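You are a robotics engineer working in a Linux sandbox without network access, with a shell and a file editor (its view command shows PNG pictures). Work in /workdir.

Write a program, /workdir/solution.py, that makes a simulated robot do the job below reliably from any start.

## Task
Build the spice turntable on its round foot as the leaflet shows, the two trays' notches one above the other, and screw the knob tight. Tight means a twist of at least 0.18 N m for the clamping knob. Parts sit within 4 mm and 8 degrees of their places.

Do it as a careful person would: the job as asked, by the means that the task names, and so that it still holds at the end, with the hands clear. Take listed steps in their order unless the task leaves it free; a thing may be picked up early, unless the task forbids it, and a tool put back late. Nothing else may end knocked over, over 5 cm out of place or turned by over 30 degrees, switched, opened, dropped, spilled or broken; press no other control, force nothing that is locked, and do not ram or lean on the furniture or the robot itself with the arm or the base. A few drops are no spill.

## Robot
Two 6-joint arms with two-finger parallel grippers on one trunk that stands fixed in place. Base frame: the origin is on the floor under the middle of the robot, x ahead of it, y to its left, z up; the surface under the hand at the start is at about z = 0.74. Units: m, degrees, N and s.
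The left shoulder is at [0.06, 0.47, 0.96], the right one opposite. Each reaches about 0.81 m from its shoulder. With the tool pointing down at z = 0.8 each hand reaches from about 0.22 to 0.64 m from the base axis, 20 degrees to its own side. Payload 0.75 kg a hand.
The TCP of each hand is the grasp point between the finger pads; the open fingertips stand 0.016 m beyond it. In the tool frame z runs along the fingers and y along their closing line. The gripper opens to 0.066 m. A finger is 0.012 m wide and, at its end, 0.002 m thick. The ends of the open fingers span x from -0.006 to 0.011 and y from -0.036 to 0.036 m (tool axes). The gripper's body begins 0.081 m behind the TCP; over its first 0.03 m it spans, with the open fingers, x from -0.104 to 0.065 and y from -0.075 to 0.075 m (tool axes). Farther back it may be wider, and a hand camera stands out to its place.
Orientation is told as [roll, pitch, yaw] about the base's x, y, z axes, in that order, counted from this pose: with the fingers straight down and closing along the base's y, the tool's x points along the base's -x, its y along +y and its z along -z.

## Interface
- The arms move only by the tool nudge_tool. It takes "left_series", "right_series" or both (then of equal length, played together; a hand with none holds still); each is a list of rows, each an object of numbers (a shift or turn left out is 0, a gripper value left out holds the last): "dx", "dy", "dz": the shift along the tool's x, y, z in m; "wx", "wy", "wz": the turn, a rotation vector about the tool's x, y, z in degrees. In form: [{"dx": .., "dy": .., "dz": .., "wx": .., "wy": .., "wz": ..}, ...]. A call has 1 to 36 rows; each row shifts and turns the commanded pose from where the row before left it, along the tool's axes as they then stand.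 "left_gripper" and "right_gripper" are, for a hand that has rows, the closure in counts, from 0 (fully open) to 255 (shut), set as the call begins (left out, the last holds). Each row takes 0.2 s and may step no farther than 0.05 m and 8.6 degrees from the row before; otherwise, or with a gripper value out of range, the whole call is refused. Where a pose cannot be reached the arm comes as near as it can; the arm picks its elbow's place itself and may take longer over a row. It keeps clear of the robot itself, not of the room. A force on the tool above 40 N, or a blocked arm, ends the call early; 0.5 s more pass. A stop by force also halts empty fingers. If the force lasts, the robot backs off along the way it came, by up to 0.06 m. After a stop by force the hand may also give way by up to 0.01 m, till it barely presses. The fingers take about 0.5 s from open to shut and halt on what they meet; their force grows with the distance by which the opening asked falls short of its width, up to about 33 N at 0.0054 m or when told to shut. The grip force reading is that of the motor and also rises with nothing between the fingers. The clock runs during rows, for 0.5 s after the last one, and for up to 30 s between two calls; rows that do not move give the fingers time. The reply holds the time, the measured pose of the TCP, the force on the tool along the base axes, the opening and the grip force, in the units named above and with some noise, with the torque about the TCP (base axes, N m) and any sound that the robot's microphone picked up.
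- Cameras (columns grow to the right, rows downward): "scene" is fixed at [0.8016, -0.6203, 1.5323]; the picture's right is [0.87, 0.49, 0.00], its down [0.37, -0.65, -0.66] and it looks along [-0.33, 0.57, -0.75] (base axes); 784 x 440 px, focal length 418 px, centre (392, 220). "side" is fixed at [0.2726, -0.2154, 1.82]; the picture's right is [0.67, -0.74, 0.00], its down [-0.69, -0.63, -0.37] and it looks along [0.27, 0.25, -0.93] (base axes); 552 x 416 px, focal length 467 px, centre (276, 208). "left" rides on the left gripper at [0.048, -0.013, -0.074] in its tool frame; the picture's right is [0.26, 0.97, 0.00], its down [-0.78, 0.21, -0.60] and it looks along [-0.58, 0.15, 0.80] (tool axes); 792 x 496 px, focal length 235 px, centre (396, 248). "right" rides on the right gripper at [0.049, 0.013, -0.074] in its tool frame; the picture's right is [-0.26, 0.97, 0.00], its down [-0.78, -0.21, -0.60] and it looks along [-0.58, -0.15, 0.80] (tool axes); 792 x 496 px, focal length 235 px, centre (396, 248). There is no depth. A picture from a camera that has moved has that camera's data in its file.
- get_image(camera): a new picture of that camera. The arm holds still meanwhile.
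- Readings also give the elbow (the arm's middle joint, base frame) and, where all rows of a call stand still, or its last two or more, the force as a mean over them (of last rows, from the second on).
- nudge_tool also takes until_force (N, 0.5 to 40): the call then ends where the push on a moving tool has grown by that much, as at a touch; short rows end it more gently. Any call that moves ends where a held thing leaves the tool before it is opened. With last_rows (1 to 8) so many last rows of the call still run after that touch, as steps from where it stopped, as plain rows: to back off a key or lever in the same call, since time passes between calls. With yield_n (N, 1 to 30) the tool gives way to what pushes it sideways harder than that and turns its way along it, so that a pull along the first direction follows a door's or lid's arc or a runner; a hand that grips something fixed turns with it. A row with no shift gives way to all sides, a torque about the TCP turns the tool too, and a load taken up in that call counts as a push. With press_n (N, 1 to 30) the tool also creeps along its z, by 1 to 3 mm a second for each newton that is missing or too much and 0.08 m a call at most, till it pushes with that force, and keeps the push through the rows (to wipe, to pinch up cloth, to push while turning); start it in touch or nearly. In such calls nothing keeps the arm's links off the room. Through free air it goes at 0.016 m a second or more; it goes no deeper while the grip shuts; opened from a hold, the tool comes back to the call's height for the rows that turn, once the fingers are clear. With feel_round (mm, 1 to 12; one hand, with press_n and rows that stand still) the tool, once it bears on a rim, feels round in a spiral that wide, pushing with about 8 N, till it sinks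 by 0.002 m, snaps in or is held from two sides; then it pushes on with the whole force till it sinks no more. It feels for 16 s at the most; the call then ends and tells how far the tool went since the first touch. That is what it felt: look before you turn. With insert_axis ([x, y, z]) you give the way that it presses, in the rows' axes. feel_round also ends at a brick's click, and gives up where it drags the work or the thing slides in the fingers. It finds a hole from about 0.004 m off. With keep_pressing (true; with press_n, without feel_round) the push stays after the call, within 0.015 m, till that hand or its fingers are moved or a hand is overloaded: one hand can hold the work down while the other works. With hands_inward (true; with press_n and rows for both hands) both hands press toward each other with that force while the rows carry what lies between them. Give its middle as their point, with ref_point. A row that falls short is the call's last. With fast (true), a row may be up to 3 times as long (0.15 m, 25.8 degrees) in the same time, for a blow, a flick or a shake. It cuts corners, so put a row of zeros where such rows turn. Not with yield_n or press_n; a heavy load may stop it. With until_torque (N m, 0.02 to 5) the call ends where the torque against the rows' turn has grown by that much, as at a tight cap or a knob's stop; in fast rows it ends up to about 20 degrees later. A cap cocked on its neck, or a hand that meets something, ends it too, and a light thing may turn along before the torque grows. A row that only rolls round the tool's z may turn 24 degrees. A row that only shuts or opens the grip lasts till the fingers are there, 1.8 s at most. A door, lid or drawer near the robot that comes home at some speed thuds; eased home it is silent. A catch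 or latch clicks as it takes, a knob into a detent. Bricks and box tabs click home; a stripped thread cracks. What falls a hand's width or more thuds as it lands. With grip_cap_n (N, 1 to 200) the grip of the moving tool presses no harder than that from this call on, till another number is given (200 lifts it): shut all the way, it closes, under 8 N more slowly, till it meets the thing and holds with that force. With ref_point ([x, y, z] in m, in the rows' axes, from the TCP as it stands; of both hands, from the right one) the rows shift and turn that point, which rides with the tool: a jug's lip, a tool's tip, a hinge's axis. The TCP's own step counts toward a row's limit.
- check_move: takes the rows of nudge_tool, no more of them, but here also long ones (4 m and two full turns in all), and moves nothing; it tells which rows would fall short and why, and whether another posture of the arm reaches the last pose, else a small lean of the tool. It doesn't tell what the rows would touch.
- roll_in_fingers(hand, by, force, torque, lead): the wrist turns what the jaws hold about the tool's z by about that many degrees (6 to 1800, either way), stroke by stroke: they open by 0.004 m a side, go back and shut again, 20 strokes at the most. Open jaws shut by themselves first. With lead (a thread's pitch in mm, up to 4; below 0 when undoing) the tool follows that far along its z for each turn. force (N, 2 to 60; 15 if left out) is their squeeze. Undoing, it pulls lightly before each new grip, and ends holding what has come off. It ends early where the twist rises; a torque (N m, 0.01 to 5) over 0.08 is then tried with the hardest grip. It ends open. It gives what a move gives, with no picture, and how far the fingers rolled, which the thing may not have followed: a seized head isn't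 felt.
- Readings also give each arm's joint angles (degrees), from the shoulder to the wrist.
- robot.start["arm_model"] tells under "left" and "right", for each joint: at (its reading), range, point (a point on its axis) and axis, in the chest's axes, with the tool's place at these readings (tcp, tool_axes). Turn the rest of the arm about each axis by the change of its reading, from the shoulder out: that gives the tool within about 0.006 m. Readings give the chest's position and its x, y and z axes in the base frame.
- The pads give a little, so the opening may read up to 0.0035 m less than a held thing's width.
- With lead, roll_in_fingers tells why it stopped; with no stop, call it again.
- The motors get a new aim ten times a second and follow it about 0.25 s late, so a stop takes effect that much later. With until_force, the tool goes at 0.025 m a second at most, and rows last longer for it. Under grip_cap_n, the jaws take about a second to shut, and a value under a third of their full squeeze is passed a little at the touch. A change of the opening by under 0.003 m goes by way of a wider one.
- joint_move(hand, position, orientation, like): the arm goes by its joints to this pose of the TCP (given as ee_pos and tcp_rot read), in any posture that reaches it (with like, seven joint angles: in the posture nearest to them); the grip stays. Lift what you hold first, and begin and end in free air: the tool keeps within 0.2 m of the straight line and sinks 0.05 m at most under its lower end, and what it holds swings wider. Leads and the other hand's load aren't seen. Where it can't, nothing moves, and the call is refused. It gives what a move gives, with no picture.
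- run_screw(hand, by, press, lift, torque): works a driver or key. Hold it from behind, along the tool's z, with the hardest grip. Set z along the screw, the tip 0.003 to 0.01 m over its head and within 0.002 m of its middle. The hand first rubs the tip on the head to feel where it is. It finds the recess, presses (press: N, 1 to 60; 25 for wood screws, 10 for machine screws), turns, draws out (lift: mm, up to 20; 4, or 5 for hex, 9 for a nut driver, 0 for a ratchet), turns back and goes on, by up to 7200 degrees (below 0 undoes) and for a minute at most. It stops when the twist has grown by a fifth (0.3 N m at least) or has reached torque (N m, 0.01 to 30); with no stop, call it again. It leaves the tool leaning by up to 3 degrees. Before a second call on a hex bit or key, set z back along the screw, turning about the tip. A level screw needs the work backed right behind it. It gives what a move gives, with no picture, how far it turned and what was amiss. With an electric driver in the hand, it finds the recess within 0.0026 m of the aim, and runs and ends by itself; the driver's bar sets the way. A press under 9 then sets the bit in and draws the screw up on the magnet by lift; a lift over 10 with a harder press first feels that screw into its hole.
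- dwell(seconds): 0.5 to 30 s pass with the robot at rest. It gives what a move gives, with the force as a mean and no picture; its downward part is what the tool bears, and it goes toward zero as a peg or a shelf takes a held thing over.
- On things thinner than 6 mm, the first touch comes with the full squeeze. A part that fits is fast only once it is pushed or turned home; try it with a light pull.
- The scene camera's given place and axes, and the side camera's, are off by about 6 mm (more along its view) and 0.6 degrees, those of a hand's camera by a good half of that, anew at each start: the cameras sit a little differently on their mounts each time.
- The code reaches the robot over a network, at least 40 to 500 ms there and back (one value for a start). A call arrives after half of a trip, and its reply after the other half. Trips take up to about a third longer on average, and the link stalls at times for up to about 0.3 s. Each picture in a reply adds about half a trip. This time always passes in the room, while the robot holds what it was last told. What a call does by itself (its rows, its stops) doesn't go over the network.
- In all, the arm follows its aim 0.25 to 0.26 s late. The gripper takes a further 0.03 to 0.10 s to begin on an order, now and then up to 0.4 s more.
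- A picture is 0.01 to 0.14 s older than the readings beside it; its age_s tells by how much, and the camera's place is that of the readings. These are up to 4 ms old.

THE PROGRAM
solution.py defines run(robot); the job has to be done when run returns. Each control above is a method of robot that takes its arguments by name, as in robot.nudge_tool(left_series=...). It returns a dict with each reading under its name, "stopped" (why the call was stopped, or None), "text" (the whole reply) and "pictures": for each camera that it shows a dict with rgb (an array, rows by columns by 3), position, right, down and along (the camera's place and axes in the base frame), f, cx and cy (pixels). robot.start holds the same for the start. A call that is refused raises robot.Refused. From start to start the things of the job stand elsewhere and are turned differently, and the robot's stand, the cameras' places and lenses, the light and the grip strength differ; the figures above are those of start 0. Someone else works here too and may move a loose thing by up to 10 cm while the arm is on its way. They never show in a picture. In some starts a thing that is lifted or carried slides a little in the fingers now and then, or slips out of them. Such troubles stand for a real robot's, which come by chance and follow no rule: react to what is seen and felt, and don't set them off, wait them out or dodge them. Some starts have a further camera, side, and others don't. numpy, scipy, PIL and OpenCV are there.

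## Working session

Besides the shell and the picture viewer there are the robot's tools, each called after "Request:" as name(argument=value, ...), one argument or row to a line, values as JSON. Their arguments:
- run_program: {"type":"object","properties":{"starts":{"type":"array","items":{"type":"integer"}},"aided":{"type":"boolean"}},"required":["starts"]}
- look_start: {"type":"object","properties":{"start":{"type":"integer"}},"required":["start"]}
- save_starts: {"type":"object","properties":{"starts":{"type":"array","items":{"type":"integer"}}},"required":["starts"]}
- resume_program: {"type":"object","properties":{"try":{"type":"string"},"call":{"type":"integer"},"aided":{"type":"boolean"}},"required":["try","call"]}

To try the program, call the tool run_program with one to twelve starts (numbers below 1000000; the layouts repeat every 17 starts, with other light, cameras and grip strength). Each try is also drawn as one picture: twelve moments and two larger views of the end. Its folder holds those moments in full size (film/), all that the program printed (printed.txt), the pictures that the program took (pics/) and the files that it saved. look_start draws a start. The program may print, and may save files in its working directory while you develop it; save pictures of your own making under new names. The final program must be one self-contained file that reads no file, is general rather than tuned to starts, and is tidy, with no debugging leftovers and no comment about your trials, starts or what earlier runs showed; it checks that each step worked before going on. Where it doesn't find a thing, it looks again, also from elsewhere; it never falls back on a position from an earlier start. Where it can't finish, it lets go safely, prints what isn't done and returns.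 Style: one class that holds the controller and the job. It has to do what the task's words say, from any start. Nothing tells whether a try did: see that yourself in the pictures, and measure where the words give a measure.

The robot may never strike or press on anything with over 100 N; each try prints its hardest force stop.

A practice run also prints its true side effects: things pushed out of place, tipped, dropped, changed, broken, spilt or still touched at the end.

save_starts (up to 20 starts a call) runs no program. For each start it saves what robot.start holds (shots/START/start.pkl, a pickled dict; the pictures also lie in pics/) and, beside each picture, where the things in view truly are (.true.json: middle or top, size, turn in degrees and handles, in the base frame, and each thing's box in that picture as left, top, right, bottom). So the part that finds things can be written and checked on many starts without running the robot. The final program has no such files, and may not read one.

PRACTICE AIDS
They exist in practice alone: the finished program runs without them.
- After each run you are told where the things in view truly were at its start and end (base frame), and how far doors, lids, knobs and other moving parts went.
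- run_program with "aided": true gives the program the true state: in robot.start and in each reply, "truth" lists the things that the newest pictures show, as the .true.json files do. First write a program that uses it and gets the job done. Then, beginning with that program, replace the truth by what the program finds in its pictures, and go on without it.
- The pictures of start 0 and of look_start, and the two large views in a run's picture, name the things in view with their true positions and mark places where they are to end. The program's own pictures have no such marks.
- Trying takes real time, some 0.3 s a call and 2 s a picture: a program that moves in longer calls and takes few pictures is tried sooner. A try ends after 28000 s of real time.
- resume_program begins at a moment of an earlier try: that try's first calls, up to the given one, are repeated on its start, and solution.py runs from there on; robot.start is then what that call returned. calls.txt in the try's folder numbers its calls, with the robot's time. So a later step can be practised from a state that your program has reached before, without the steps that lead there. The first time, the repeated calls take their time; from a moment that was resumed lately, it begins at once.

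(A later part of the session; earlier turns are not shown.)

```bash
cd /workdir && cat src/40_filter.py src/45_look.py
```

```text
class TurntableBuilder:
    """The controller and the job."""

    def __init__(self, robot):
        self.robot = robot
        self.random = np.random.default_rng(0)
        self.nodes, self.things, self.arms, self.cameras = [], [], [], {}
        self.errors, self.covariance = np.zeros((0, 4, 4)), np.zeros((0, 0))
        for name, side in (("left", 1), ("right", -1)):
            self.arms.append(self.add_arm(name, side))
        for name, picture in robot.start["pictures"].items():
            if name not in self.cameras:
                self.cameras[name] = self.add_node(None, self.camera_pose(picture), doubt(5, 11, 0.5, 0.5), arm=None)
        self.add_thing("stand", shift(0.833 * Z), doubt(2, 2, 0.1, 0.1))
        for kind, count in INVENTORY.items():
            for _ in range(count):
                self.add_thing(kind, np.eye(4), np.zeros(6)).known = False

    # ------------------------------------------------------------ the filter

    def add_node(self, parent, step, deviations, **more):
        """A pose in the filter: its parent's pose, then a known step, then an estimated error."""
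        node = Record(slot=len(self.nodes), parent=parent, step=step, **more)
        self.nodes.append(node)
        self.errors = np.concatenate([self.errors, [np.eye(4)]])
        self.covariance = np.pad(self.covariance, (0, 6))
        self.loosen(node, deviations)
        return node

    def drop_nodes(self, count):
        """Keeps only so many of the filter's nodes."""
        self.nodes, self.errors = self.nodes[:count], self.errors[:count]
        self.covariance = self.covariance[:6 * count, :6 * count]

    def add_arm(self, name, side):
        start = self.robot.start
        arm = Record(name=name, side=side, links=[], held=None, joints=None, bias=np.zeros(6), push=np.zeros(3),
                     shoulder=shift((0.06, 0.47 * side, 0.96)))
        arm.base = self.add_node(None, arm.shoulder, doubt(3, 3, 0.1, 0.1))
        for axis in JOINT_AXES:
            deviations = doubt(0.4, 0.4, 0.05, 0.05) + np.r_[0, 0, 0, axis] * (2.5 if axis[0] else 1.0) * DEG
            arm.links.append(self.add_node((arm.links or [arm.base])[-1], np.eye(4), deviations))
        arm.hand = self.add_node(arm.links[-1], FLANGE, HAND_WOBBLE)
        arm.pinch = self.add_node(arm.hand, shift(PINCH), np.zeros(6))
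        arm.fingers = [self.add_node(arm.hand, np.eye(4), np.zeros(6), kind=kind, shape=shape_of(kind))
                       for kind in ("near finger", "far finger")]
        self.read_arm(arm, start)
        arm.drag, arm.command = np.zeros(6), self.command_for(arm, arm.joints)
        picture = start["pictures"].get(name) or self.robot.get_image(camera=name)["pictures"][name]
        mount = inverse(arm.shoulder @ tool_pose(arm.joints)) @ self.camera_pose(picture)
        self.cameras[name] = self.add_node(arm.hand, mount, doubt(2.5, 3.5, 0.3, 0.3), arm=arm)
        return arm

    def add_thing(self, kind, pose, deviations):
        thing = self.add_node(None, pose, deviations, kind=kind, shape=shape_of(kind), known=True, built=False, misses=0)
        self.things.append(thing)
        return thing

    def pose(self, node):
        return np.eye(4) if node is None else self.pose(node.parent) @ node.step @ self.errors[node.slot]

    @staticmethod
    def span(node):
        return slice(6 * node.slot, 6 * node.slot + 6)

    def loosen(self, node, deviations):
        self.covariance[self.span(node), self.span(node)] += np.diag(np.square(deviations))

    def fade(self, node, keep, deviations):
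        """Keeps only a share of what is known about a node's error."""
        self.errors[node.slot] = from_twist(keep * to_twist(self.errors[node.slot]))
        self.covariance[self.span(node)] *= keep
        self.covariance[:, self.span(node)] *= keep
        self.loosen(node, deviations * np.sqrt(1 - keep ** 2))

    def assume(self, thing, parent, pose, deviations):
        """Takes a thing to be at a pose, riding on a parent from now on."""
        thing.parent, thing.step, thing.known, thing.misses = parent, inverse(self.pose(parent)) @ pose, True, 0
        self.fade(thing, 0, deviations)

    def motion(self, node):
        """How a node moves, as a twist about the base's origin, with each error in the filter."""
        result = np.zeros((6, len(self.covariance)))
        while node is not None:
            pose, block = self.pose(node), result[:, self.span(node)]
            block[:3, :3] = block[3:, 3:] = pose[:3, :3]
            block[:3, 3:] = np.cross(pose[:3, 3], pose[:3, :3].T).T
            node = node.parent
        return result

    def read_arm(self, arm, reply):
        reading = shift(reply[arm.name + "_ee_pos"])
        reading[:3, :3] = Rotation.from_euler("xyz", reply[arm.name + "_tcp_rot"], degrees=True).as_matrix() * (-1, 1, -1)
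        joints = joints_for(inverse(arm.shoulder) @ reading)
        if arm.joints is not None:
            self.fade(arm.hand, np.exp(-0.02 - np.abs(joints - arm.joints).max() / 0.6), HAND_WOBBLE)
        arm.joints, arm.width, arm.force = joints, reply[arm.name + "_width"], np.array(reply[arm.name + "_force"])
        arm.twist = reply[arm.name + "_torque"][2]
        for finger, sign in zip(arm.fingers, (-1, 1)):
            finger.step = shift(sign * arm.width / 2 * Y)
        for link, step in zip(arm.links, joint_steps(joints)):
            link.step = step

    # ------------------------------------------------------------ seeing

    @staticmethod
    def camera_pose(picture):
        pose = shift(picture["position"])
        pose[:3, :3] = Rotation.from_matrix(np.c_[picture["right"], picture["down"], picture["along"]]).as_matrix()
        return pose

    def take_view(self, name, picture=None):
        picture = picture or self.robot.get_image(camera=name)["pictures"][name]
        camera = self.cameras[name]
        view = Record(name=name, camera=camera, live=True, good=not camera.arm, focal=picture["f"], fields={},
                      centre=np.array([picture["cx"], picture["cy"]]) - 0.5,
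                      image=cv2.GaussianBlur(np.asarray(picture["rgb"], np.float32), (0, 0), 0.6))
        balls = np.concatenate([self.arm_balls(arm, arm.joints[None], arm.width)[0]
                                for arm in self.arms if arm is not camera.arm])
        view.balls = balls[balls[:, 3] > 0]
        self.aim_views([view])
        return view

    def aim_views(self, views):
        """Brings views up to date with the filter."""
        for view in views:
            pose = self.pose(view.camera)
            if view.live:
                view.fingers = [(finger.shape, self.pose(finger)) for arm in self.arms for finger in arm.fingers]
            else:
                view.fingers = [(shape, pose @ inverse(view.pose) @ place) for shape, place in view.fingers]
            view.pose = pose

    def trace(self, things, views):
        """The outlines of things in the views that show them."""
        blockers = [(thing.shape, self.pose(thing)) for thing in self.things if thing.known]
        traces = []
        for view, thing in product(views, things):
            trace = outline(view, thing.shape, self.pose(thing), view.fingers + blockers)
            trace.view, trace.thing = view, thing
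            if len(trace.local) >= 12:
                traces.append(trace)
        return traces

    def match(self, traces):
        """The share of the outlines that lies on edges of the pictures."""
        found = total = 1e-9
        for trace in traces:
            pixels, depth = project(trace.view, carry(self.pose(trace.thing), trace.local))
            offsets, clear = seek_edges(trace.view, pixels, trace.normal, 1.2)
            weights = np.where(trace.rim, 1.0, 0.5)
            slack = np.minimum(0.8 + 0.25 * MM * trace.view.focal / depth, 2)
            found += np.sum(weights * np.minimum(1.5 * clear, 1) * (np.abs(offsets) < slack))
            total += weights.sum()
        return found / (total + 4)

    def sweep(self, traces, size, reach):
        """A coarse search, as far as the filter and a reach in pixels allow, for where the outlines meet edges."""
        probes, across = [], []
        for trace in traces:
            some = slice(None, None, len(trace.local) // 100 + 1)
            pixels, _, slopes = pixel_slopes(trace.view, carry(self.pose(trace.thing), trace.local[some]))
            probes.append((trace.view, pixels, slopes @ trace.lever, doubled(trace.normal[some])))
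            across.extend(np.einsum("ij,ijk->ik", trace.normal[some], slopes @ trace.lever))
        _, blurs, ways = np.linalg.svd(np.array(across) / np.sqrt(len(across)), full_matrices=False)
        if norm(blurs) < 1.8:
            return np.zeros(size)
        ways, blurs = ways[blurs > 0.25], blurs[blurs > 0.25]
        blur = norm(np.minimum(blurs, reach))
        tries = self.random.normal(size=(int(np.clip(200 * blur, 400, 3000)), len(ways))) * np.minimum(reach / blurs, 1.1)
        tries[0] = 0
        for scale in [s for s in (16, 16, 8, 8, 8, 4, 4, 4) if s < blur / 1.5] + [2, 2, 2, 1, 1]:
            score = -0.15 * np.sum(tries ** 2, 1)
            for view, pixels, slopes, normals in probes:
                moved = pixels + (tries @ (slopes.reshape(-1, size) @ ways.T).T).reshape(len(tries), -1, 2)
                score += np.einsum("ijk,jk->i", sample(edge_field(view, scale), (moved + 0.5) / scale - 0.5), normals)
            best = tries[np.argsort(-score)[:20]]
            scatter = self.random.normal(size=(400, len(ways))) * self.random.uniform(0.15, 1, (400, 1))
            tries = np.r_[best, np.repeat(best, 20, 0) + scatter * np.minimum(scale / blurs, 0.9)]
        return best[0] @ ways

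    def fit(self, things, views, need, reach=np.inf):
        """Fits things to views and returns the match (None if out of sight). The filter takes in a good fit."""
        traces = self.trace(things, views)
        if not traces:
            return None
        motions = {(id(t.view), t.thing.slot): self.motion(t.thing) - self.motion(t.view.camera) for t in traces}
        stacked = np.concatenate(list(motions.values()))
        sizes, ways = np.linalg.eigh(stacked @ self.covariance @ stacked.T)
        gain = self.covariance @ stacked.T @ ways[:, sizes > 1e-13] / np.sqrt(sizes[sizes > 1e-13])
        before, size = self.errors, gain.shape[1]

        def apply(change):
            self.errors = before @ from_twist((gain @ change).reshape(-1, 6))
            self.aim_views(views)

        def with_levers(found):
            found = [t for t in found if (id(t.view), t.thing.slot) in motions]
            for t in found:
                t.lever = motions[id(t.view), t.thing.slot] @ gain
            return found

        change = self.sweep(with_levers(traces), size, reach)
        for spread, anew in ((3, change.any()), (2.5, False), (2, False), (1.5, True), (1.2, False), (1.2, False)):
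            apply(change)
            traces = with_levers(self.trace(things, views)) if anew else traces
            information, pull = np.eye(size), -change
            for trace in traces:
                pixels, depth, slopes = pixel_slopes(trace.view, carry(self.pose(trace.thing), trace.local))
                slopes = np.einsum("ij,ijk->ik", trace.normal, slopes) @ trace.lever
                offsets, clear = seek_edges(trace.view, pixels, trace.normal, spread)
                noise = 0.3 ** 2 + (0.12 * MM * trace.view.focal / depth) ** 2
                weights = clear / (1 + offsets ** 2 / (0.3 * spread ** 2 + 3 * noise)) ** 2
                weights *= min(1, 30 / max(weights.sum(), 1)) / noise
                # A whole outline may show a little too large or too small.
                swell = np.sum(trace.normal * (pixels - pixels.mean(0)), 1)
                swell *= np.sqrt(noise / np.mean(swell ** 2 + 1))
                weighted = slopes.T * weights
                weighted -= np.outer(weighted @ swell, weights * swell) / (1 + weights @ swell ** 2)
                information += weighted @ slopes
                pull = pull + weighted @ offsets
            change = change + np.linalg.solve(information, pull)
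        apply(change)
        quality = self.match(traces) if change @ change < 30 + size else 0.0
        if quality >= need:
            self.covariance -= gain @ (np.eye(size) - np.linalg.inv(information)) @ gain.T
        else:
            apply(np.zeros(size))
        return quality

    def find_mount(self, arm, view):
        """Finds how a hand's camera sits from the fingers in its picture."""
        camera, deviations = self.cameras[arm.name], doubt(2.4, 2.6, 0.3, 0.3)
        for need, ahead in product((0.62, 0.55, 0.5), (0, 4, -4, 8, -8, 12, -12, 16, -16)):
            self.fade(camera, 0, deviations)
            self.errors[camera.slot] = shift(ahead * MM * Z)
            self.aim_views([view])
            if self.fit(arm.fingers, [view], need) >= need:
                self.loosen(camera, doubt(0.3, 0.3, 0.2, 0.2))
                self.fit(arm.fingers, [view], need)
                return True
        self.fade(camera, 0, deviations)
        return False

    def follow(self, thing, views):
        """Fits a thing where it is thought to be, else a little aside. Returns the match."""
        quality = self.fit([thing], views, GOOD_MATCH)
        if quality is not None and quality < GOOD_MATCH:
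            covariance, need = self.covariance.copy(), max(GOOD_MATCH, quality + 0.15)
            if any(thing is arm.held for arm in self.arms):
                self.loosen(thing.parent, 3 * GRIP_PLAY)
            else:
                self.loosen(thing, doubt(3, 0.3, 0.3, 3))
            looser = self.fit([thing], views, need) or 0
            if looser >= need:
                return looser
            self.covariance = covariance
            if quality >= FAIR_MATCH:
                return self.fit([thing], views, FAIR_MATCH)
        return quality

    def take_in(self, view):
        """Fits all known things in a view, the plainest first, and notes how well each one showed."""
        traces = self.trace([thing for thing in self.things if thing.known and thing.kind != "stand"], [view])
        view.matches = {}
        for trace in traces:
            spread = np.sqrt(np.trace(self.covariance[self.span(trace.thing), self.span(trace.thing)][:3, :3]))
            trace.rank = len(trace.local) * trace.gap / (1 + spread / (2 * MM))
        for trace in sorted(traces, key=lambda t: -t.rank):
            quality = view.matches[trace.thing.slot] = self.follow(trace.thing, [view]) or 0
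            trace.thing.misses = (trace.thing.misses + (quality < 0.3)) * (quality < FAIR_MATCH)
        return view

    def look(self, name):
        for arm in self.arms:
            if arm.held:
                self.loosen(arm.pinch, 0.3 * GRIP_PLAY)
        return self.take_in(self.take_view(name))

    def sees(self, arm, thing):
        return self.look(arm.name).matches.get(thing.slot, 0) >= FAIR_MATCH

    def see_load(self, arm):
        """Sees how the load sits in the fingers, allowing for ever more of a slide."""
        for slide in (1, 2, 4, 6):
            self.loosen(arm.pinch, slide * GRIP_PLAY)
            if self.sees(arm, arm.held):
                return
        raise RuntimeError(f"the {arm.held.kind} is not seen in the hand")

    def forget(self, thing):
        self.assume(thing, None, self.pose(thing), np.zeros(6))
        thing.known = thing.built = False

    def look_with_both(self, arm):
        """Looks with both hands, and returns the better match of each thing."""
        first, second = self.look(arm.name).matches, self.look(self.other(arm).name).matches
        return {thing.slot: max(first.get(thing.slot, 0), second.get(thing.slot, 0)) for thing in self.things}
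```

```bash
cd /workdir && cat src/47_find.py src/50_motion.py
```

```text
    # ------------------------------------------------------------ finding

    def keep(self, view):
        """Gives a view a copy of its camera's node, so that it stays good when the arm moves on."""
        node = self.add_node(None, view.pose, np.zeros(6))
        copy = np.linalg.solve(self.motion(node)[:, self.span(node)], self.motion(view.camera))
        self.covariance[self.span(node)] = copy @ self.covariance
        self.covariance[:, self.span(node)] = self.covariance @ copy.T
        view.camera, view.live = node, False
        return view

    def mask(self, view):
        """Notes where a view is not covered by the arms or the leaflet, and where no known edge lies."""
        free = np.ones(view.image.shape[:2], np.float32)
        for pixel, depth, radius in zip(*project(view, view.balls[:, :3]), view.balls[:, 3]):
            if depth > 0.03:
                cv2.circle(free, pixel.astype(int).tolist(), int(radius * view.focal / depth), 0, -1)
        known = [(thing.shape, self.pose(thing)) for thing in self.things if thing.known]
        for shape, pose in view.fingers + [item for item in known if item[0] is shape_of("leaflet")]:
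            corners, depths = project(view, carry(pose, shape.faces))
            for face in np.rint(corners[depths.min(1) > 4 * MM]).astype(np.int32):
                cv2.fillConvexPoly(free, face, 0)
        view.uncovered = cv2.erode(free, np.ones((7, 7)), borderValue=0)
        view.tints = tints(view)
        for shape, pose in known:
            pixels = project(view, carry(pose, outline(view, shape, pose, known, 2500).local))[0]
            free[tuple(np.rint(pixels).astype(int).T[::-1])] = 0
            if len(pixels) and shape.breadth < 0.045:
                cv2.fillConvexPoly(free, cv2.convexHull(np.int32(pixels)), 0)
        view.unexplained = view.uncovered * cv2.erode(free, np.ones((5, 5)))

    def ground_heights(self, kind):
        """For each cell of the ground, the height of the table or of a broader thing to stand on."""
        heights = np.full(GROUND.shape[:2], TABLE)
        for thing in self.things:
            floor = {"left board": 0.012, "right board": 0.012, "tray": 0.004, "foot": 0.0125}.get(thing.kind)
            if thing.known and floor and thing.parent is None and thing.shape.breadth > 1.55 * shape_of(kind).breadth:
                pose = self.pose(thing)
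                level = np.dstack([GROUND, np.full(heights.shape, pose[2, 3] + floor / 2)]).reshape(-1, 3)
                inside = distance(thing.shape, carry(inverse(upright(pose)), level)).reshape(heights.shape) < 0
                heights[inside] = np.maximum(heights[inside], pose[2, 3] + floor)
        return heights

    def candidates(self, kind, views, heights, chances, fallen):
        """The likeliest poses of a shape: many are drawn by chance, and the best ones bred on."""
        shape, random = shape_of(kind), self.random
        table = table_top(views) if kind in SMALL else np.ones_like(chances)
        chances = cv2.GaussianBlur(chances * table, (0, 0), shape.breadth / 3 / CELL).ravel() ** 4 + 1e-12
        count = 15000 if fallen else 8000
        places = GROUND.reshape(-1, 2)[random.choice(len(chances), count, p=chances / chances.sum())]
        tilts = random.choice([0, 15, 30, 45, 60, 75, 90, 90, 90, 120, 180] if shape.height < 0.1 else [87, 90], count) * fallen
        poses = (shift(np.c_[places, np.zeros(count)]) @ turn(Z, random.uniform(0, 7, count))
                 @ turn(X, tilts * DEG) @ shift(-shape.middle))
        blurs = np.geomspace(max(shape.breadth / 8, 3 * MM), 1.2 * MM, 6 + 2 * fallen)

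        def rated(poses, blur):
            poses = at_rest(shape, poses, heights)
            return poses, likeness(views, kind, poses, blur)[0] * value_at(table, carry(poses, shape.middle))

        poses, scores = rated(poses, blurs[0])
        for stage, blur in enumerate(blurs):
            best = poses[leaders(shape, poses, scores, blur * (stage + 1) / 2, max(40 >> stage, 6))]
            twists = random.normal(size=(len(best), 1200 // len(best), 6))
            twists *= doubt(blur / MM, 0, 1.5 * fallen * blur / shape.radius / DEG, blur / shape.breadth / DEG)
            twists[:, ::4] *= (0.2, 0.2, 0, 0.2, 0.2, 0)
            twists[:, ::4, 5] = random.integers(0, 24, twists[:, ::4].shape[:2]) * 15 * DEG
            twists[:, 0] = 0
            brood = shift(twists[..., :3]) @ best[:, None] @ shift(shape.middle) @ turn(twists[..., 3:]) @ shift(-shape.middle)
            poses, scores = rated(brood.reshape(-1, 4, 4), blur)
            winners = scores.reshape(len(best), -1).argmax(1) + np.arange(len(best)) * twists.shape[1]
            poses, scores = poses[winners], scores[winners]
        return poses[leaders(shape, poses, scores, 0.02, len(self.missing(kind)) + 1)]

    def try_out(self, thing, pose, deviations, views, need):
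        """Fits a missing thing near a pose in the views that show it best, and returns the match."""
        self.assume(thing, None, pose, deviations)
        traces = sorted(self.trace([thing], views), key=lambda trace: -len(trace.local) * trace.gap)
        quality = self.fit([thing], [trace.view for trace in traces[:4]], need, 1 + 8 * thing.shape.breadth) or 0
        self.loosen(thing, np.minimum(deviations / 3, doubt(1, 1, 2, 0.05 / thing.shape.breadth)))
        thing.known = quality >= need
        return quality

    def overlaps(self, shape, pose):
        points = carry(pose, shape.middle + 0.8 * (shape.points - shape.middle))
        return any(np.mean(distance(thing.shape, carry(inverse(self.pose(thing)), points)) < -MM) > 0.15
                   or norm(carry(self.pose(thing), thing.shape.middle) - carry(pose, shape.middle)) < 0.008
                   for thing in self.things if thing.known)

    def missing(self, *kinds):
        return [thing for thing in self.things if not thing.known and thing.kind in (kinds or INVENTORY)]

    def find(self, kinds, views, fallen=False):
        """Finds what is missing of some kinds, the best matches first. Returns spots worth a closer look."""
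        kinds, offers = [kind for kind in kinds if self.missing(kind)], []
        self.aim_views(views)
        for view in views if kinds else ():
            self.mask(view)
        for kind in kinds:
            heights = self.ground_heights(kind)
            if "board" in kind:
                chances = over_ground(wood, views, heights) * ((GROUND[..., 1] > 0) == ("left" in kind))
            else:
                chances = over_ground(lambda view: clutter(view, kind), views, heights)
            poses = self.candidates(kind, views, heights, chances, fallen)
            for pose, colour in zip(poses, likeness(views, kind, poses, MM)[1]):
                steady = not fallen and (kind in FURNITURE or pose[2, 3] < value_at(heights, pose[:3, 3]) + MM)
                deviations = doubt(40, 12, 2, 10) if kind == "tray" else doubt(40, 0.5, 0.2, 10) if steady else doubt(40, 40, 8, 10)
                worth = self.try_out(self.missing(kind)[0], pose, deviations, views, np.inf)
                worth -= max(0.45 - colour, 0) * (kind in TINTS)
                offers.append(Record(kind=kind, pose=pose, deviations=deviations, worth=worth, spot=carry(pose, shape_of(kind).middle)))
        offers.sort(key=lambda offer: -offer.worth)
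        self.note_offers(offers, fallen)
        for offer in offers:
            sure = not fallen or min(norm(offer.spot - view.pose[:3, 3]) for view in views) < 0.2 + 2 * shape_of(offer.kind).radius
            if sure and offer.worth >= 0.53 and self.missing(offer.kind) and not self.overlaps(shape_of(offer.kind), offer.pose):
                self.try_out(self.missing(offer.kind)[0], offer.pose, offer.deviations, views, FAIR_MATCH)
        return list({offer.kind: offer.spot for offer in offers[::-1] if self.missing(offer.kind)}.values())

    def note_offers(self, offers, fallen):
        pass

    def find_in_racks(self, views):
        for board, x in product(self.all_of("left board", "right board"), (0.06, 0.115)):
            rack = self.pose(board) @ shift((-x if "left" in board.kind else x, -0.115, 0.012)) @ turn(Z, np.pi / 2)
            if self.missing("divider") and board.known and not self.overlaps(shape_of("divider"), rack):
                self.try_out(self.missing("divider")[0], rack, doubt(8, 0.5, 1.5, 1), views, FAIR_MATCH)

    def all_of(self, *kinds):
        return [thing for thing in self.things if thing.kind in kinds]


    def register(self, view):
        """Corrects a view's pose by the large things in it, and tells whether that worked."""
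        things = [thing for thing in self.all_of(*FURNITURE, *LARGE) if thing.known and thing.parent is None]
        return any((self.fit(things, [view], GOOD_MATCH) or 0) >= GOOD_MATCH for _ in range(4))

    def study(self, wanted, views):
        """Finds wanted things in views, the large ones first. Returns spots worth a closer look."""
        for kinds in (LARGE, FURNITURE, LARGE):
            for view in views:
                view.good = view.good or self.register(view)
            for thing in wanted:
                thing.known &= thing.kind not in kinds
            good = [view for view in views if view.good]
            spots = self.find(kinds, good)
        if all(self.cameras[view.name].arm is None for view in good):
            return spots
        self.find_in_racks(good)
        return spots + self.find(SMALL, good) + self.find(SMALL + ["tray"], good, fallen=True)

    def lookouts(self, spots):
        """Arms and postures for a close look at each of the spots, high enough for what is missing."""
        floor = TABLE + 0.06 + max(thing.shape.height for thing in self.missing(*PARTS) or self.all_of("tube"))
        for spot, arm in product(spots, self.arms):
            ahead = spot - arm.shoulder[:3, 3]
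            away, lean, aside = np.array(list(product((0.11, 0.16, 0.22, 0.3), (10, -10, 30, 50), (-30, 0, 30)))).T
            tools = (shift(spot) @ turn(Z, np.arctan2(ahead[1], ahead[0]) + aside * DEG) @ turn(Y, -lean * DEG)
                     @ POINTING_DOWN @ shift(np.outer(away, (0.2, 0, -1))))
            postures = self.solve(arm, tools)
            costs = strain(postures) + away / 0.05 + np.abs(lean) / 40
            costs[(self.clearance(arm, postures) < 0.025) | (tools[:, 2, 3] < floor)] = np.inf
            for side in (-30, 30) if spot[1] * arm.side >= 0 else ():
                if np.isfinite(costs.min()):
                    yield arm, postures[np.argmin(costs + np.abs(aside - side) / 20)]

    def tour(self):
        """Arms and postures for looking over the whole table from above."""
        for arm, (x, y, lean) in product(self.arms, ((0.48, 0.12, 20), (0.31, 0.12, 0), (0.55, 0.37, 15), (0.34, 0.4, 0))):
            yield arm, self.overhead(arm, x, y, lean)

    def overhead(self, arm, x=0.34, y=0.4, lean=0):
        heading = turn(Z, (y - 0.47) * arm.side)
        return self.solve(arm, shift((x, y * arm.side, 1.045)) @ heading @ turn(Y, -lean * DEG) @ POINTING_DOWN)

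    def gather(self, lookouts):
        """New views from those of the lookouts that have a clear way, and from the fixed cameras."""
        views = []
        for arm, posture in lookouts:
            if self.clearance(arm, posture[None])[0] > 0.02 and self.route(arm, posture) is not None:
                self.travel(arm, posture)
                views.append(self.keep(self.take_view(arm.name)))
        return views + [self.keep(self.take_view(name)) for name, camera in self.cameras.items() if not camera.arm]

    def search(self):
        """Looks for all that is missing: where it was last, over the whole table, and closely at likely spots."""
        wanted, views, count = self.missing(), [], len(self.nodes)
        spots = [np.r_[self.pose(thing)[:2, 3], TABLE] for thing in wanted if self.pose(thing)[2, 3] > 0.7]
        try:
            for attempt in range(7):
                if self.missing(*PARTS):
                    views += self.gather(self.tour() if attempt in (1, 4) else self.lookouts(spots[:4]))
                    spots = self.study(wanted, views)
        finally:
            self.drop_nodes(count)
    # ------------------------------------------------------------ reaching and keeping clear

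    def links_at(self, arm, joints):
        """The true poses of the arm's links at joint readings, with the tool's as the last."""
        links = self.pose(arm.base) @ chain(joint_steps(joints) @ self.errors[[link.slot for link in arm.links]])
        links[..., 5, :, :] = links[..., 5, :, :] @ FLANGE @ self.errors[arm.hand.slot]
        return links

    def tool_at(self, arm, joints):
        return self.links_at(arm, joints)[..., 5, :, :]

    def solve(self, arm, poses):
        """The joint readings at which the tool is truly at the poses."""
        back = inverse(arm.shoulder)
        joints = wanted = joints_for(back @ poses)
        for _ in range(3):
            joints = joints + wrap(wanted - joints_for(back @ self.tool_at(arm, joints)))
        return joints

    def arm_balls(self, arm, postures, opening, load=None):
        """For each posture, balls that cover the arm and the points of its load."""
        links = self.links_at(arm, postures)
        own = hand_balls(arm.side, round(opening / MM))
        if load is not None:
            own = np.r_[own, np.c_[load, np.zeros(len(load))]]
        centres = np.concatenate([carry(links[:, 5], own[:, :3]),
                                  carry(links[:, 2], np.linspace(0, FOREARM, 9)[:, None] * X)], 1)
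        radii = np.broadcast_to(np.r_[own[:, 3], [0.04] * 9], centres.shape[:2])
        return np.dstack([centres, radii])

    def gaps(self, balls, ignore=(), most=0.03):
        """How far each ball is from the wall, the table and the things on it, counted up to a limit."""
        x, y, z, radii = np.ascontiguousarray(balls.reshape(-1, 4).T)
        result = np.minimum(np.minimum(z - TABLE, WALL - y) - radii, most)
        for thing in self.things:
            if thing.known and thing not in ignore:
                pose = self.pose(thing)
                corners, reach = carry(pose, thing.shape.points), radii + most + 5 * MM
                low, high = corners.min(0), corners.max(0)
                near = np.flatnonzero((z - reach < max(high[2], pose[2, 3] + thing.shape.height)) & (x + reach > low[0])
                                      & (x - reach < high[0]) & (y + reach > low[1]) & (y - reach < high[1]))
                if len(near):
                    points = carry(inverse(pose), np.c_[x[near], y[near], z[near]])
                    result[near] = np.minimum(result[near], distance(thing.shape, points) - radii[near])
        return result.reshape(balls.shape[:-1])

    def other(self, arm):
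        return self.arms[arm is self.arms[0]]

    def in_hand(self, arm):
        return inverse(self.pose(arm.hand)) @ self.pose(arm.held)

    def clearance(self, arm, postures):
        """For each posture, how near the arm and its load come to anything else."""
        load = carry(self.in_hand(arm), arm.held.shape.points) if arm.held else None
        balls, other = self.arm_balls(arm, postures, arm.width, load), self.other(arm)
        result = self.gaps(balls, [arm.held]).min(1)
        theirs = self.arm_balls(other, other.joints[None], other.width)[0]
        fingers = np.c_[carry(self.pose(other.hand), np.outer([0, -0.045], Z)), other.width / 2 + np.array([0.015, 0.035])]
        for ball in np.r_[theirs[theirs[:, 3] > 0], fingers]:
            result = np.minimum(result, (norm(balls[..., :3] - ball[:3], axis=2) - balls[..., 3] - ball[3]).min(1))
        return result

    def route(self, arm, goal, margin=0.025):
        """A way through postures to the goal that keeps a margin, except next to its two ends."""
        ends = np.array([arm.joints, goal])
        tools, rooms = self.tool_at(arm, ends), self.clearance(arm, ends)
        stations = [self.tool_at(arm, ends.mean(0)), *tools]
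        vias = [shift(up * Z + back * unit((arm.shoulder - tool)[:3, 3] * (1, 1, 0))) @ tool @ shift(-out * Z)
                for tool, up, (back, out) in product(stations, (0, 0.04, 0.09, 0.15, 0.22, 0.3),
                                                     ((0, 0), (0.07, 0), (0.16, 0), (0.28, 0), (0, 0.06)))]
        vias = self.solve(arm, np.array(vias))
        vias = np.concatenate([vias] + [vias[::5] + np.eye(6)[0] * waist * DEG for waist in (-15, 15)])
        postures = np.r_[ends, vias[np.isfinite(strain(vias))]]
        lengths = norm((postures[:, None] - postures) * (0.5, 0.5, 0.35, 0.15, 0.2, 0.08), axis=2) + 0.03
        checked = set()
        while True:
            _, previous = dijkstra(lengths, indices=1, return_predecessors=True)
            if previous[0] < 0:
                return None
            way = [0]
            while way[-1] != 1:
                way.append(previous[way[-1]])
            for leg in set(zip(way, way[1:])) - checked:
                path = np.linspace(*postures[list(leg)], int(lengths[leg] / 0.015))
                away = norm(self.tool_at(arm, path)[:, None, :3, 3] - tools[:, :3, 3], axis=2)
                tight = self.clearance(arm, path) < np.minimum((rooms - 3 * MM + 0.2 * away).min(1), margin)
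                checked.add(leg)
                if tight.any():
                    lengths[leg] = lengths[leg[::-1]] = np.inf
                    for end in (0, -1):
                        if tight[end]:
                            lengths[leg[end]] = lengths[:, leg[end]] = np.inf
                    break
            else:
                return postures[way]

    # ------------------------------------------------------------ moving

    def call(self, control, **arguments):
        reply = getattr(self.robot, control)(**arguments)
        for arm in self.arms:
            self.read_arm(arm, reply)
        return reply

    def play(self, arm, rows, command):
        """Sends the rows that lead to a commanded pose."""
        for first in range(0, len(rows), 36):
            reply = self.call("nudge_tool", **{arm.name + "_series": rows[first:first + 36]})
            if reply["stopped"] or "out of reach" in reply["text"]:
                arm.drag, arm.command = np.zeros(6), tool_pose(arm.joints)
                raise RuntimeError(f"the {arm.name} arm was stopped: {reply['stopped'] or 'out of reach'}")
        arm.command = command
        if arm.held and not self.holds(arm):
            raise RuntimeError(f"the {arm.held.kind} has slipped out")

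    @staticmethod
    def holds(arm):
        return arm.width > 0.7 * PARTS[arm.held.kind].width * MM - 1.5 * MM

    def drive(self, arm, path, free=True):
        """Runs through postures, a row each, with the command leading by the joints' friction and sag.

        In free air, what is left of the error teaches the bias.
        """
        commands, arm.push = [], np.zeros(3)
        for last, joints in zip([arm.joints, *path], path):
            arm.drag = np.clip(arm.drag + (joints - last) / (0.06 * DEG), -1, 1)
            commands.append(joints + JOINT_FRICTION * arm.drag)
        poses = np.r_[[arm.command], self.command_for(arm, np.array(commands))]
        cuts = (effort_of(poses) / 1.3).astype(int)
        poses = np.concatenate([poses[:1]] + [between(a, b, n + 2)[1:] for a, b, n in zip(poses, poses[1:], cuts)])
        twists = to_twist(inverse(poses[:-1]) @ poses[1:]) / (1, 1, 1, DEG, DEG, DEG)
        self.play(arm, [dict(zip(("dx", "dy", "dz", "wx", "wy", "wz"), twist.tolist())) for twist in twists], poses[-1])
        if free:
            wanted, reached = tool_pose(np.array([path[-1], arm.joints]))
            error = np.r_[(wanted - reached)[:3, 3], to_twist(wanted @ inverse(reached))[3:]]
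            most, scatter = doubt(15, 15, 2, 2), doubt(1, 1, 0.3, 0.3)
            arm.bias = arm.bias + 0.8 * np.clip(error, -most, most) - 0.4 * np.clip(error, -scatter, scatter)

    @staticmethod
    def command_for(arm, joints):
        pose = tool_pose(joints - sag(joints))
        pose[..., :3, :3] = turn(arm.bias[3:])[:3, :3] @ pose[..., :3, :3]
        return shift(arm.bias[:3]) @ pose

    def relax(self, arm):
        """Takes all lead out of the command, so that the arm neither pushes nor creeps."""
        arm.drag = np.zeros(6)
        self.drive(arm, [arm.joints], free=False)

    def roll(self, arm, angle):
        count = int(abs(angle) / (22 * DEG)) + 1
        self.play(arm, [{"wz": angle / count / DEG}] * count, arm.command @ turn(Z, angle))

    @staticmethod
    def check_reach(arm, postures):
        if np.any((postures < JOINT_LOW - 5 * DEG) | (postures > JOINT_HIGH + 5 * DEG)):
            raise RuntimeError(f"the {arm.name} arm does not reach")

    def travel(self, arm, goal):
        """Goes to a posture by a clear way, easing in and out."""
        self.check_reach(arm, goal)
        way = self.route(arm, goal)
        way = self.route(arm, goal, 0.012) if way is None else way
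        if way is None:
            raise RuntimeError(f"the {arm.name} arm has no clear way")
        path = np.concatenate([np.linspace(a, b, 30) for a, b in zip(way, way[1:])])
        effort = np.r_[0, np.cumsum(effort_of(tool_pose(path)))]
        count = int(effort[-1]) + 4
        pace = np.minimum(np.minimum(np.arange(count) + 0.7, count - 0.5 - np.arange(count)), 3)
        marks = np.cumsum(pace) / pace.sum() * effort[-1]
        self.drive(arm, np.stack([np.interp(marks, effort, joint) for joint in path.T], 1))

    def glide(self, arm, pose, step=0.012, free=True):
        """Goes straight to a pose, by about so long a step a row."""
        twist = to_twist(inverse(self.pose(arm.hand)) @ pose)
        count = int(max(norm(twist[:3]) / step, norm(twist[3:]) / (4 * DEG))) + 2
        path = self.solve(arm, between(self.pose(arm.hand), pose, count))
        path = path[1:] + arm.joints - path[0]
        self.check_reach(arm, path)
        self.drive(arm, path, free)

    def settle(self, arm, pose, point=np.zeros(3), within=0.7 * MM, tries=6):
        """Corrects the tool till a point that rides on it is where the pose puts it."""
        bias, misses = arm.bias, []
        while True:
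            misses.append((carry(self.pose(arm.hand), point) - carry(pose, point)) * (1, 1, 0.5))
            if norm(misses[-1]) < within and norm(to_twist(inverse(pose) @ self.pose(arm.hand))[3:]) < 1.2 * DEG:
                return True
            if len(misses) > 2 and norm(misses[-1]) > max(2.5 * MM, 3 * norm(misses[-1] - misses[-2])):
                arm.bias = bias
                raise RuntimeError(f"the {arm.name} hand has met something")
            if len(misses) > tries:
                return False
            self.glide(arm, pose)

    def grip(self, arm, opening):
        counts = int(np.clip(round(255 * (1 - opening / OPEN)), 0, 255))
        self.call("nudge_tool", **{arm.name + "_series": [{}], arm.name + "_gripper": counts})
```

```bash
cd /workdir && cat src/60_handling.py src/80_job.py
```

```text
    # ------------------------------------------------------------ planning a transfer

    def room(self, arm, poses, opening, thing):
        """How near the empty hand, at each of the poses, comes to anything but the thing."""
        postures = self.solve(arm, poses.reshape(-1, 4, 4))
        return self.gaps(self.arm_balls(arm, postures, opening), [thing], 0.015).min(1).reshape(poses.shape[:-2])

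    def ways_to_take(self, arm, thing, opening, most_lean=np.pi):
        """The grasps by which an arm can take a thing, as grasps_of gives them, or the one it has."""
        if arm.held is thing:
            return inverse(self.in_hand(arm))[None], inverse(self.in_hand(arm))[None], np.zeros(1)
        grasps, holds, costs = grasps_of(thing.kind, arm.side)
        approach = self.pose(thing) @ grasps @ shift(np.outer([0, -0.015, -0.04], Z))[:, None]
        costs = costs + strain(self.solve(arm, approach)).mean(0)
        usable = np.isfinite(costs) & (np.abs(grasps[:, 2, 2]) > np.cos(most_lean))
        if arm.held or self.other(arm).held is thing or not usable.any():
            return None
        costs[usable] += self.crowding(self.room(arm, approach[:, usable], opening, thing).min(0))
        usable &= np.isfinite(costs)
        return (grasps[usable], holds[usable], costs[usable]) if usable.any() else None

    def plan_transfer(self, thing, goals, goal_costs=0.0, entry=0.0, drop=0.0, limit=np.inf, arms=None):
        """The easiest arm, grasp and goal for setting a thing down from an entry height, or None.

        The thing may be let go above its goal by up to the drop, where it slides the rest of the way.
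        """
        best, opening = None, min(PARTS[thing.kind].width * MM + 0.009, OPEN)
        heights = np.unique(np.r_[np.arange(0, drop + MM, 0.01), np.linspace(drop, entry + 0.015, 3)])
        letting_go = heights <= drop + MM
        for arm in sorted(arms or self.arms, key=lambda arm: -arm.side * self.pose(thing)[1, 3]):
            ways = self.ways_to_take(arm, thing, opening)
            if ways is None:
                continue
            grasps, holds, costs = ways
            totals, tools = costs[:, None] + goal_costs + np.zeros(len(goals)), goals @ holds[:, None]
            ends = inverse(arm.shoulder) @ shift(np.outer(heights[[0, -1]], Z))[:, None, None] @ tools
            hopes = totals + strain(joints_for(ends)).mean(0)
            order = np.argsort(hopes, axis=None)[:1600]
            for first in range(0, len(order), 40):
                grasp, goal = np.unravel_index(order[first:first + 40], totals.shape)
                if hopes[grasp[0], goal[0]] + 0.3 >= limit:
                    break
                way = shift(np.outer(heights, Z))[:, None] @ tools[grasp, goal]
                rooms = np.minimum.accumulate(self.room(arm, way, opening, thing)[::-1])[::-1]
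                leaving = way[letting_go] @ shift(np.outer([-0.015, -0.035], Z))[:, None, None]
                rooms = np.minimum(rooms[letting_go], self.room(arm, leaving, opening, thing).min(0))
                cost = (totals[grasp, goal] + strain(self.solve(arm, way)).max(0)
                        + self.crowding(rooms) + heights[letting_go, None] / 0.025)
                level, k = np.unravel_index(cost.argmin(), cost.shape)
                if cost[level, k] < limit:
                    limit = cost[level, k]
                    best = Record(cost=limit, arm=arm, thing=thing, grasp=grasps[grasp[k]],
                                  hold=holds[grasp[k]], goal=goals[goal[k]], drop=heights[level])
        return best

    @staticmethod
    def crowding(rooms):
        return np.where(rooms > 1.2 * MM, 1.5 * np.exp(-np.abs(rooms) / (4 * MM)), np.inf)

    # ------------------------------------------------------------ taking up and setting down

    def best_opening(self, arm, tool, width):
        """The opening that leaves the fingers most room round a thing of some width."""
        openings = np.minimum(width + np.array([0.022, 0.016, 0.012, 0.009, 0.006]), OPEN)
        postures = self.solve(arm, tool @ shift(np.outer([0, -0.015], Z)))
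        rooms = [self.gaps(self.arm_balls(arm, postures, opening)).min() for opening in openings]
        return openings[np.argmax(np.minimum(rooms, 6 * MM) + 0.03 * openings)]

    def close_on(self, plan):
        """Goes to a thing by sight and shuts the fingers on it."""
        arm, thing = plan.arm, plan.thing
        width = PARTS[thing.kind].width * MM
        opening = self.best_opening(arm, self.pose(thing) @ plan.grasp, width)
        self.make_way(self.other(arm), self.pose(thing)[:3, 3])
        self.grip(arm, max(opening, 0.045))
        self.travel(arm, self.posture_near(arm, self.pose(thing) @ plan.grasp @ shift(-0.04 * Z)))
        for back in (0.03, 0):
            if not self.sees(arm, thing):
                thing.misses += 3
                raise RuntimeError(f"the {thing.kind} is not where it was")
            if not back and opening < 0.045:
                self.grip(arm, opening)
            self.settle(arm, self.pose(thing) @ plan.grasp @ shift(-0.03 * Z), PINCH, 1.5 * MM, 3)
        self.settle(arm, self.pose(thing) @ plan.grasp, PINCH, 0.9 * MM, 4)
        self.grip(arm, 0)
        if abs(arm.width - width + 1.2 * MM) > 2.8 * MM:
            self.grip(arm, opening)
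            raise RuntimeError(f"the fingers missed the {thing.kind}")

    def take_hold(self, plan):
        """Grips a thing and sees how it sits in the fingers."""
        arm, thing = plan.arm, plan.thing
        self.close_on(plan)
        arm.held = thing
        self.fade(arm.pinch, 0, GRIP_PLAY)
        self.assume(thing, arm.pinch, self.pose(thing) @ plan.grasp @ inverse(plan.hold), doubt(0.3, 0.1, 0.1, 0.1))
        self.look(arm.name)

    def pick(self, plan):
        if plan.arm.held is not plan.thing:
            self.take_hold(plan)
            self.lift(plan.arm)

    def lift(self, arm):
        """Raises the load clear of what it stands on or is threaded on."""
        bottom, height = carry(self.pose(arm.hand), self.lowest_point(arm)), 0.03
        for thing in self.built("foot", "bearing", "pole"):
            top = carry(self.pose(thing), thing.shape.height * Z)
            if norm((top - bottom)[:2]) < 0.025:
                height = max(height, top[2] + 0.012 - bottom[2])
        inward = unit((arm.shoulder - self.pose(arm.hand))[:3, 3] * (1, 1, 0))
        tools = shift(height * Z + np.outer([0, 0.008, 0.02], inward)) @ self.pose(arm.hand)
        self.glide(arm, tools[np.argmin(np.minimum(strain(self.solve(arm, tools)), 9) + [0, 0.4, 0.8])], 0.008)
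        self.see_load(arm)

    def make_way(self, arm, spot):
        """Takes an idle hand to where it watches the stack, or farther off if the work is at a spot near there."""
        postures = [self.overhead(arm)]
        for foot, (x, y, z) in product(self.built("foot"), ((0.08, 0.24, 0.31), (0, 0.23, 0.29), (0.09, 0.21, 0.22), (0, 0.23, 0.22))):
            place = self.pose(foot)[:3, 3] + (x, y * arm.side, z)
            if (place - spot)[1] * arm.side > 0.19:
                heading = turn(Z, np.arctan2(-y * arm.side, -x))
                postures.append(self.solve(arm, shift(place) @ heading @ turn(Y, -30 * DEG) @ POINTING_DOWN))
        postures = np.array(postures[::-1])
        usable = np.isfinite(strain(postures)) & (self.clearance(arm, postures) > 0.027)
        posture = postures[usable.argmax() if usable.any() else -1]
        if np.abs(posture - arm.joints).max() > 4 * DEG:
            self.travel(arm, posture)
        if not arm.held and arm.width < 0.06:
            self.grip(arm, OPEN)

    def posture_near(self, arm, tool):
        """A posture a little above and behind a pose, as far off as the arm reaches well."""
        inward = unit((arm.shoulder - tool)[:3, 3] * (1, 1, 0))
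        poses = np.array([shift(up * Z + back * inward) @ tool for up, back in ((0.03, 0.01), (0.02, 0.025), (0.01, 0.01), (0, 0))])
        postures = self.solve(arm, poses)
        return postures[np.argmin(strain(postures) + 0.5 * np.arange(4) + 4 * self.crowding(self.clearance(arm, postures) / 2))]

    def tool_for(self, arm, pose):
        """Where the tool has to be for its load to be at a pose."""
        return pose @ inverse(self.in_hand(arm))

    def line_up(self, arm, anchor, place, within):
        """Brings the load to a place given in the anchor's axes, by sight."""
        for _ in range(4):
            if self.look_with_both(arm)[arm.held.slot] < FAIR_MATCH:
                self.see_load(arm)
            tool, point = self.tool_for(arm, self.pose(anchor) @ place), self.lowest_point(arm)
            near = norm(carry(tool - self.pose(arm.hand), point)) < 6 * MM
            if self.settle(arm, tool, point, within if near else 2 * within) and near:
                return

    def let_go(self, arm, anchor, pose, deviations):
        self.assume(arm.held, anchor, pose, deviations)
        arm.held = None
        self.back_off(arm)

    def back_off(self, arm):
        self.grip(arm, self.best_opening(arm, self.pose(arm.hand), arm.width + MM))
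        way = self.pose(arm.hand) @ shift(np.outer([-0.035, -0.027, -0.02, -0.012, 0], Z))
        self.glide(arm, way[np.isfinite(strain(self.solve(arm, way))).argmax()])

    def put_aside(self, thing):
        """Stands a part upright on a bare spot of the table within easy reach. Tells whether there was a way."""
        spots = np.array(list(product((0.28, 0.31, 0.34), np.outer((-1, 1), np.arange(0.23, 0.5, 0.03)).flat, [TABLE])))
        rooms = np.min([distance(other.shape, carry(inverse(self.pose(other)), spots + 0.01 * Z))
                        for other in self.things if other.known and other is not thing], 0) - thing.shape.breadth
        costs = 3 * self.crowding(rooms / 6) + np.abs(np.abs(spots[:, 1]) - 0.25 - thing.shape.height) * 3
        best = np.concatenate([np.argsort(costs + 99 * (spots[:, 1] * side < 0))[:3] for side in (1, -1)])
        goals = np.concatenate(shift(spots[best])[:, None] @ turn(Z, np.arange(12) * 30 * DEG))
        if PARTS[thing.kind].flips:
            goals = np.r_[goals, goals @ alike(thing.kind)[-1]]
        plan = self.plan_transfer(thing, goals, np.resize(np.repeat(costs[best], 12), len(goals)))
        if plan is None:
            return False
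        arm = plan.arm
        self.pick(plan)
        self.travel(arm, self.posture_near(arm, self.tool_for(arm, shift(0.015 * Z) @ plan.goal)))
        self.see_load(arm)
        self.settle(arm, self.tool_for(arm, shift(0.008 * Z) @ plan.goal), self.lowest_point(arm), 2 * MM, 3)
        self.guide(arm, (plan.goal, -3 * Z, 5))
        self.relax(arm)
        pose = shift((self.pose(thing) - plan.goal)[:3, 3] * (1, 1, 0)) @ plan.goal
        self.let_go(arm, None, pose, doubt(3, 0.3, 0.3, 3))
        thing.misses += 3 * (not self.sees(arm, thing))
        return True

    def drag(self, arm, goal):
        """Slides the load over the table, the command leading by as much as it takes to move it."""
        bias, start = arm.bias, self.pose(arm.held)
        arm.bias = bias + np.r_[0.02 * Z, 0, 0, 0]
        for pose in [*between(start, goal, int(norm((goal - start)[:3, 3]) / 0.015) + 2)[1:], goal]:
            tool = self.tool_for(arm, pose)
            self.glide(arm, tool, 5 * MM, free=False)
            arm.bias[:2] += 0.4 * np.clip((tool - self.pose(arm.hand))[:2, 3], -0.02, 0.02)
        arm.bias = bias
        self.relax(arm)

    def lowest_point(self, arm):
        """The middle of the load's lower end, in the tool's axes."""
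        return carry(self.in_hand(arm), arm.held.shape.height * Z * (tilt_of(self.pose(arm.held)) > np.pi / 2))

    def guide(self, arm, *stages):
        """Leads the load through stages in touch with the work. Each is a pose, a push and a number of rows."""
        tools, pushes = [self.pose(arm.hand)], [arm.push]
        for pose, push, rows in stages:
            tools.extend(between(tools[-1], self.tool_for(arm, pose), rows + 1)[1:])
            pushes.extend(np.linspace(pushes[-1], push, rows + 1)[1:])
        path = self.solve(arm, np.array(tools))
        path += arm.joints - path[0]
        self.drive(arm, (path + give(path, self.lowest_point(arm), np.array(pushes)))[1:], free=False)
        arm.push = pushes[-1]

    # ------------------------------------------------------------ the job

    def loose(self, kind):
        """The parts of a kind that are still to be built in. What has gone from its place is first found again."""
        self.look("scene")
        for thing in self.all_of(*PARTS):
            if thing.misses >= 3 and not thing.built and all(thing is not arm.held for arm in self.arms):
                self.forget(thing)
        if self.missing(*PARTS):
            self.search()
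        things = [thing for thing in self.all_of(kind) if thing.known and not thing.built]
        if not things:
            raise RuntimeError(f"no {kind} is found")
        return things

    def calibrate(self):
        """Raises the hands over everything on the table, and finds how their cameras sit."""
        for arm in self.arms:
            self.glide(arm, shift(max(1.05 - self.pose(arm.hand)[2, 3], 0) * Z) @ self.pose(arm.hand))
        for arm in self.arms:
            for x, y in ((0.34, 0.4), (0.3, 0.3), (0.45, 0.35), (0.28, 0.45)):
                self.travel(arm, self.overhead(arm, x, y))
                if self.find_mount(arm, self.take_view(arm.name)):
                    break
            else:
                raise RuntimeError(f"the {arm.name} camera does not show its fingers")

    def recover(self):
        """Gets both hands free of the work after a trouble, keeping what they still hold."""
        for arm in self.arms:
            if arm.held and not self.holds(arm):
                self.forget(arm.held)
                arm.held = None
            self.relax(arm)
            if arm.held and arm.held.kind == "foot":
                self.release_foot(arm)
            elif arm.held:
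                self.lift(arm)
            elif self.clearance(arm, arm.joints[None])[0] < 0.02:
                self.back_off(arm)
        for pole in self.built("pole"):
            self.loosen(pole, 3 * POLE_PLAY)
        self.find_heading()

    def persist(self, action):
        """Does an action, and again after a trouble. Tells whether it worked."""
        for attempt in range(7):
            try:
                if attempt:
                    self.recover()
                action()
                return True
            except (RuntimeError, self.robot.Refused) as trouble:
                self.note_trouble(trouble)
        return False

    def note_trouble(self, trouble):
        print("Trouble:", trouble)

    def withdraw(self):
        """Sets down what is still held, and takes both hands away."""
        for arm in self.arms:
            if arm.held and not self.put_aside(arm.held):
                self.let_go(arm, None, self.pose(arm.held), GRIP_PLAY)
        for arm in self.arms:
            self.travel(arm, self.overhead(arm))

    def run(self):
        work = [("calibration", self.calibrate), ("foot", self.bring_foot)]
        work += [(step.name, partial(self.install, step)) for step in STEPS]
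        work.insert(-1, ("turning the notch to a hand", partial(self.turn_to_suit, self.plan_brace, 2)))
        work += [("tightening the knob", self.tighten), ("straightening the pole", self.straighten)]
        while work and self.persist(work[0][1]):
            self.note_done(work.pop(0)[0])
        if work:
            print("Not done:", ", ".join(name for name, _ in work))
            self.persist(self.recover)
        if not self.persist(self.withdraw):
            print("Not done: taking the hands away")

    def note_done(self, name):
        pass


def run(robot):
    TurntableBuilder(robot).run()
```

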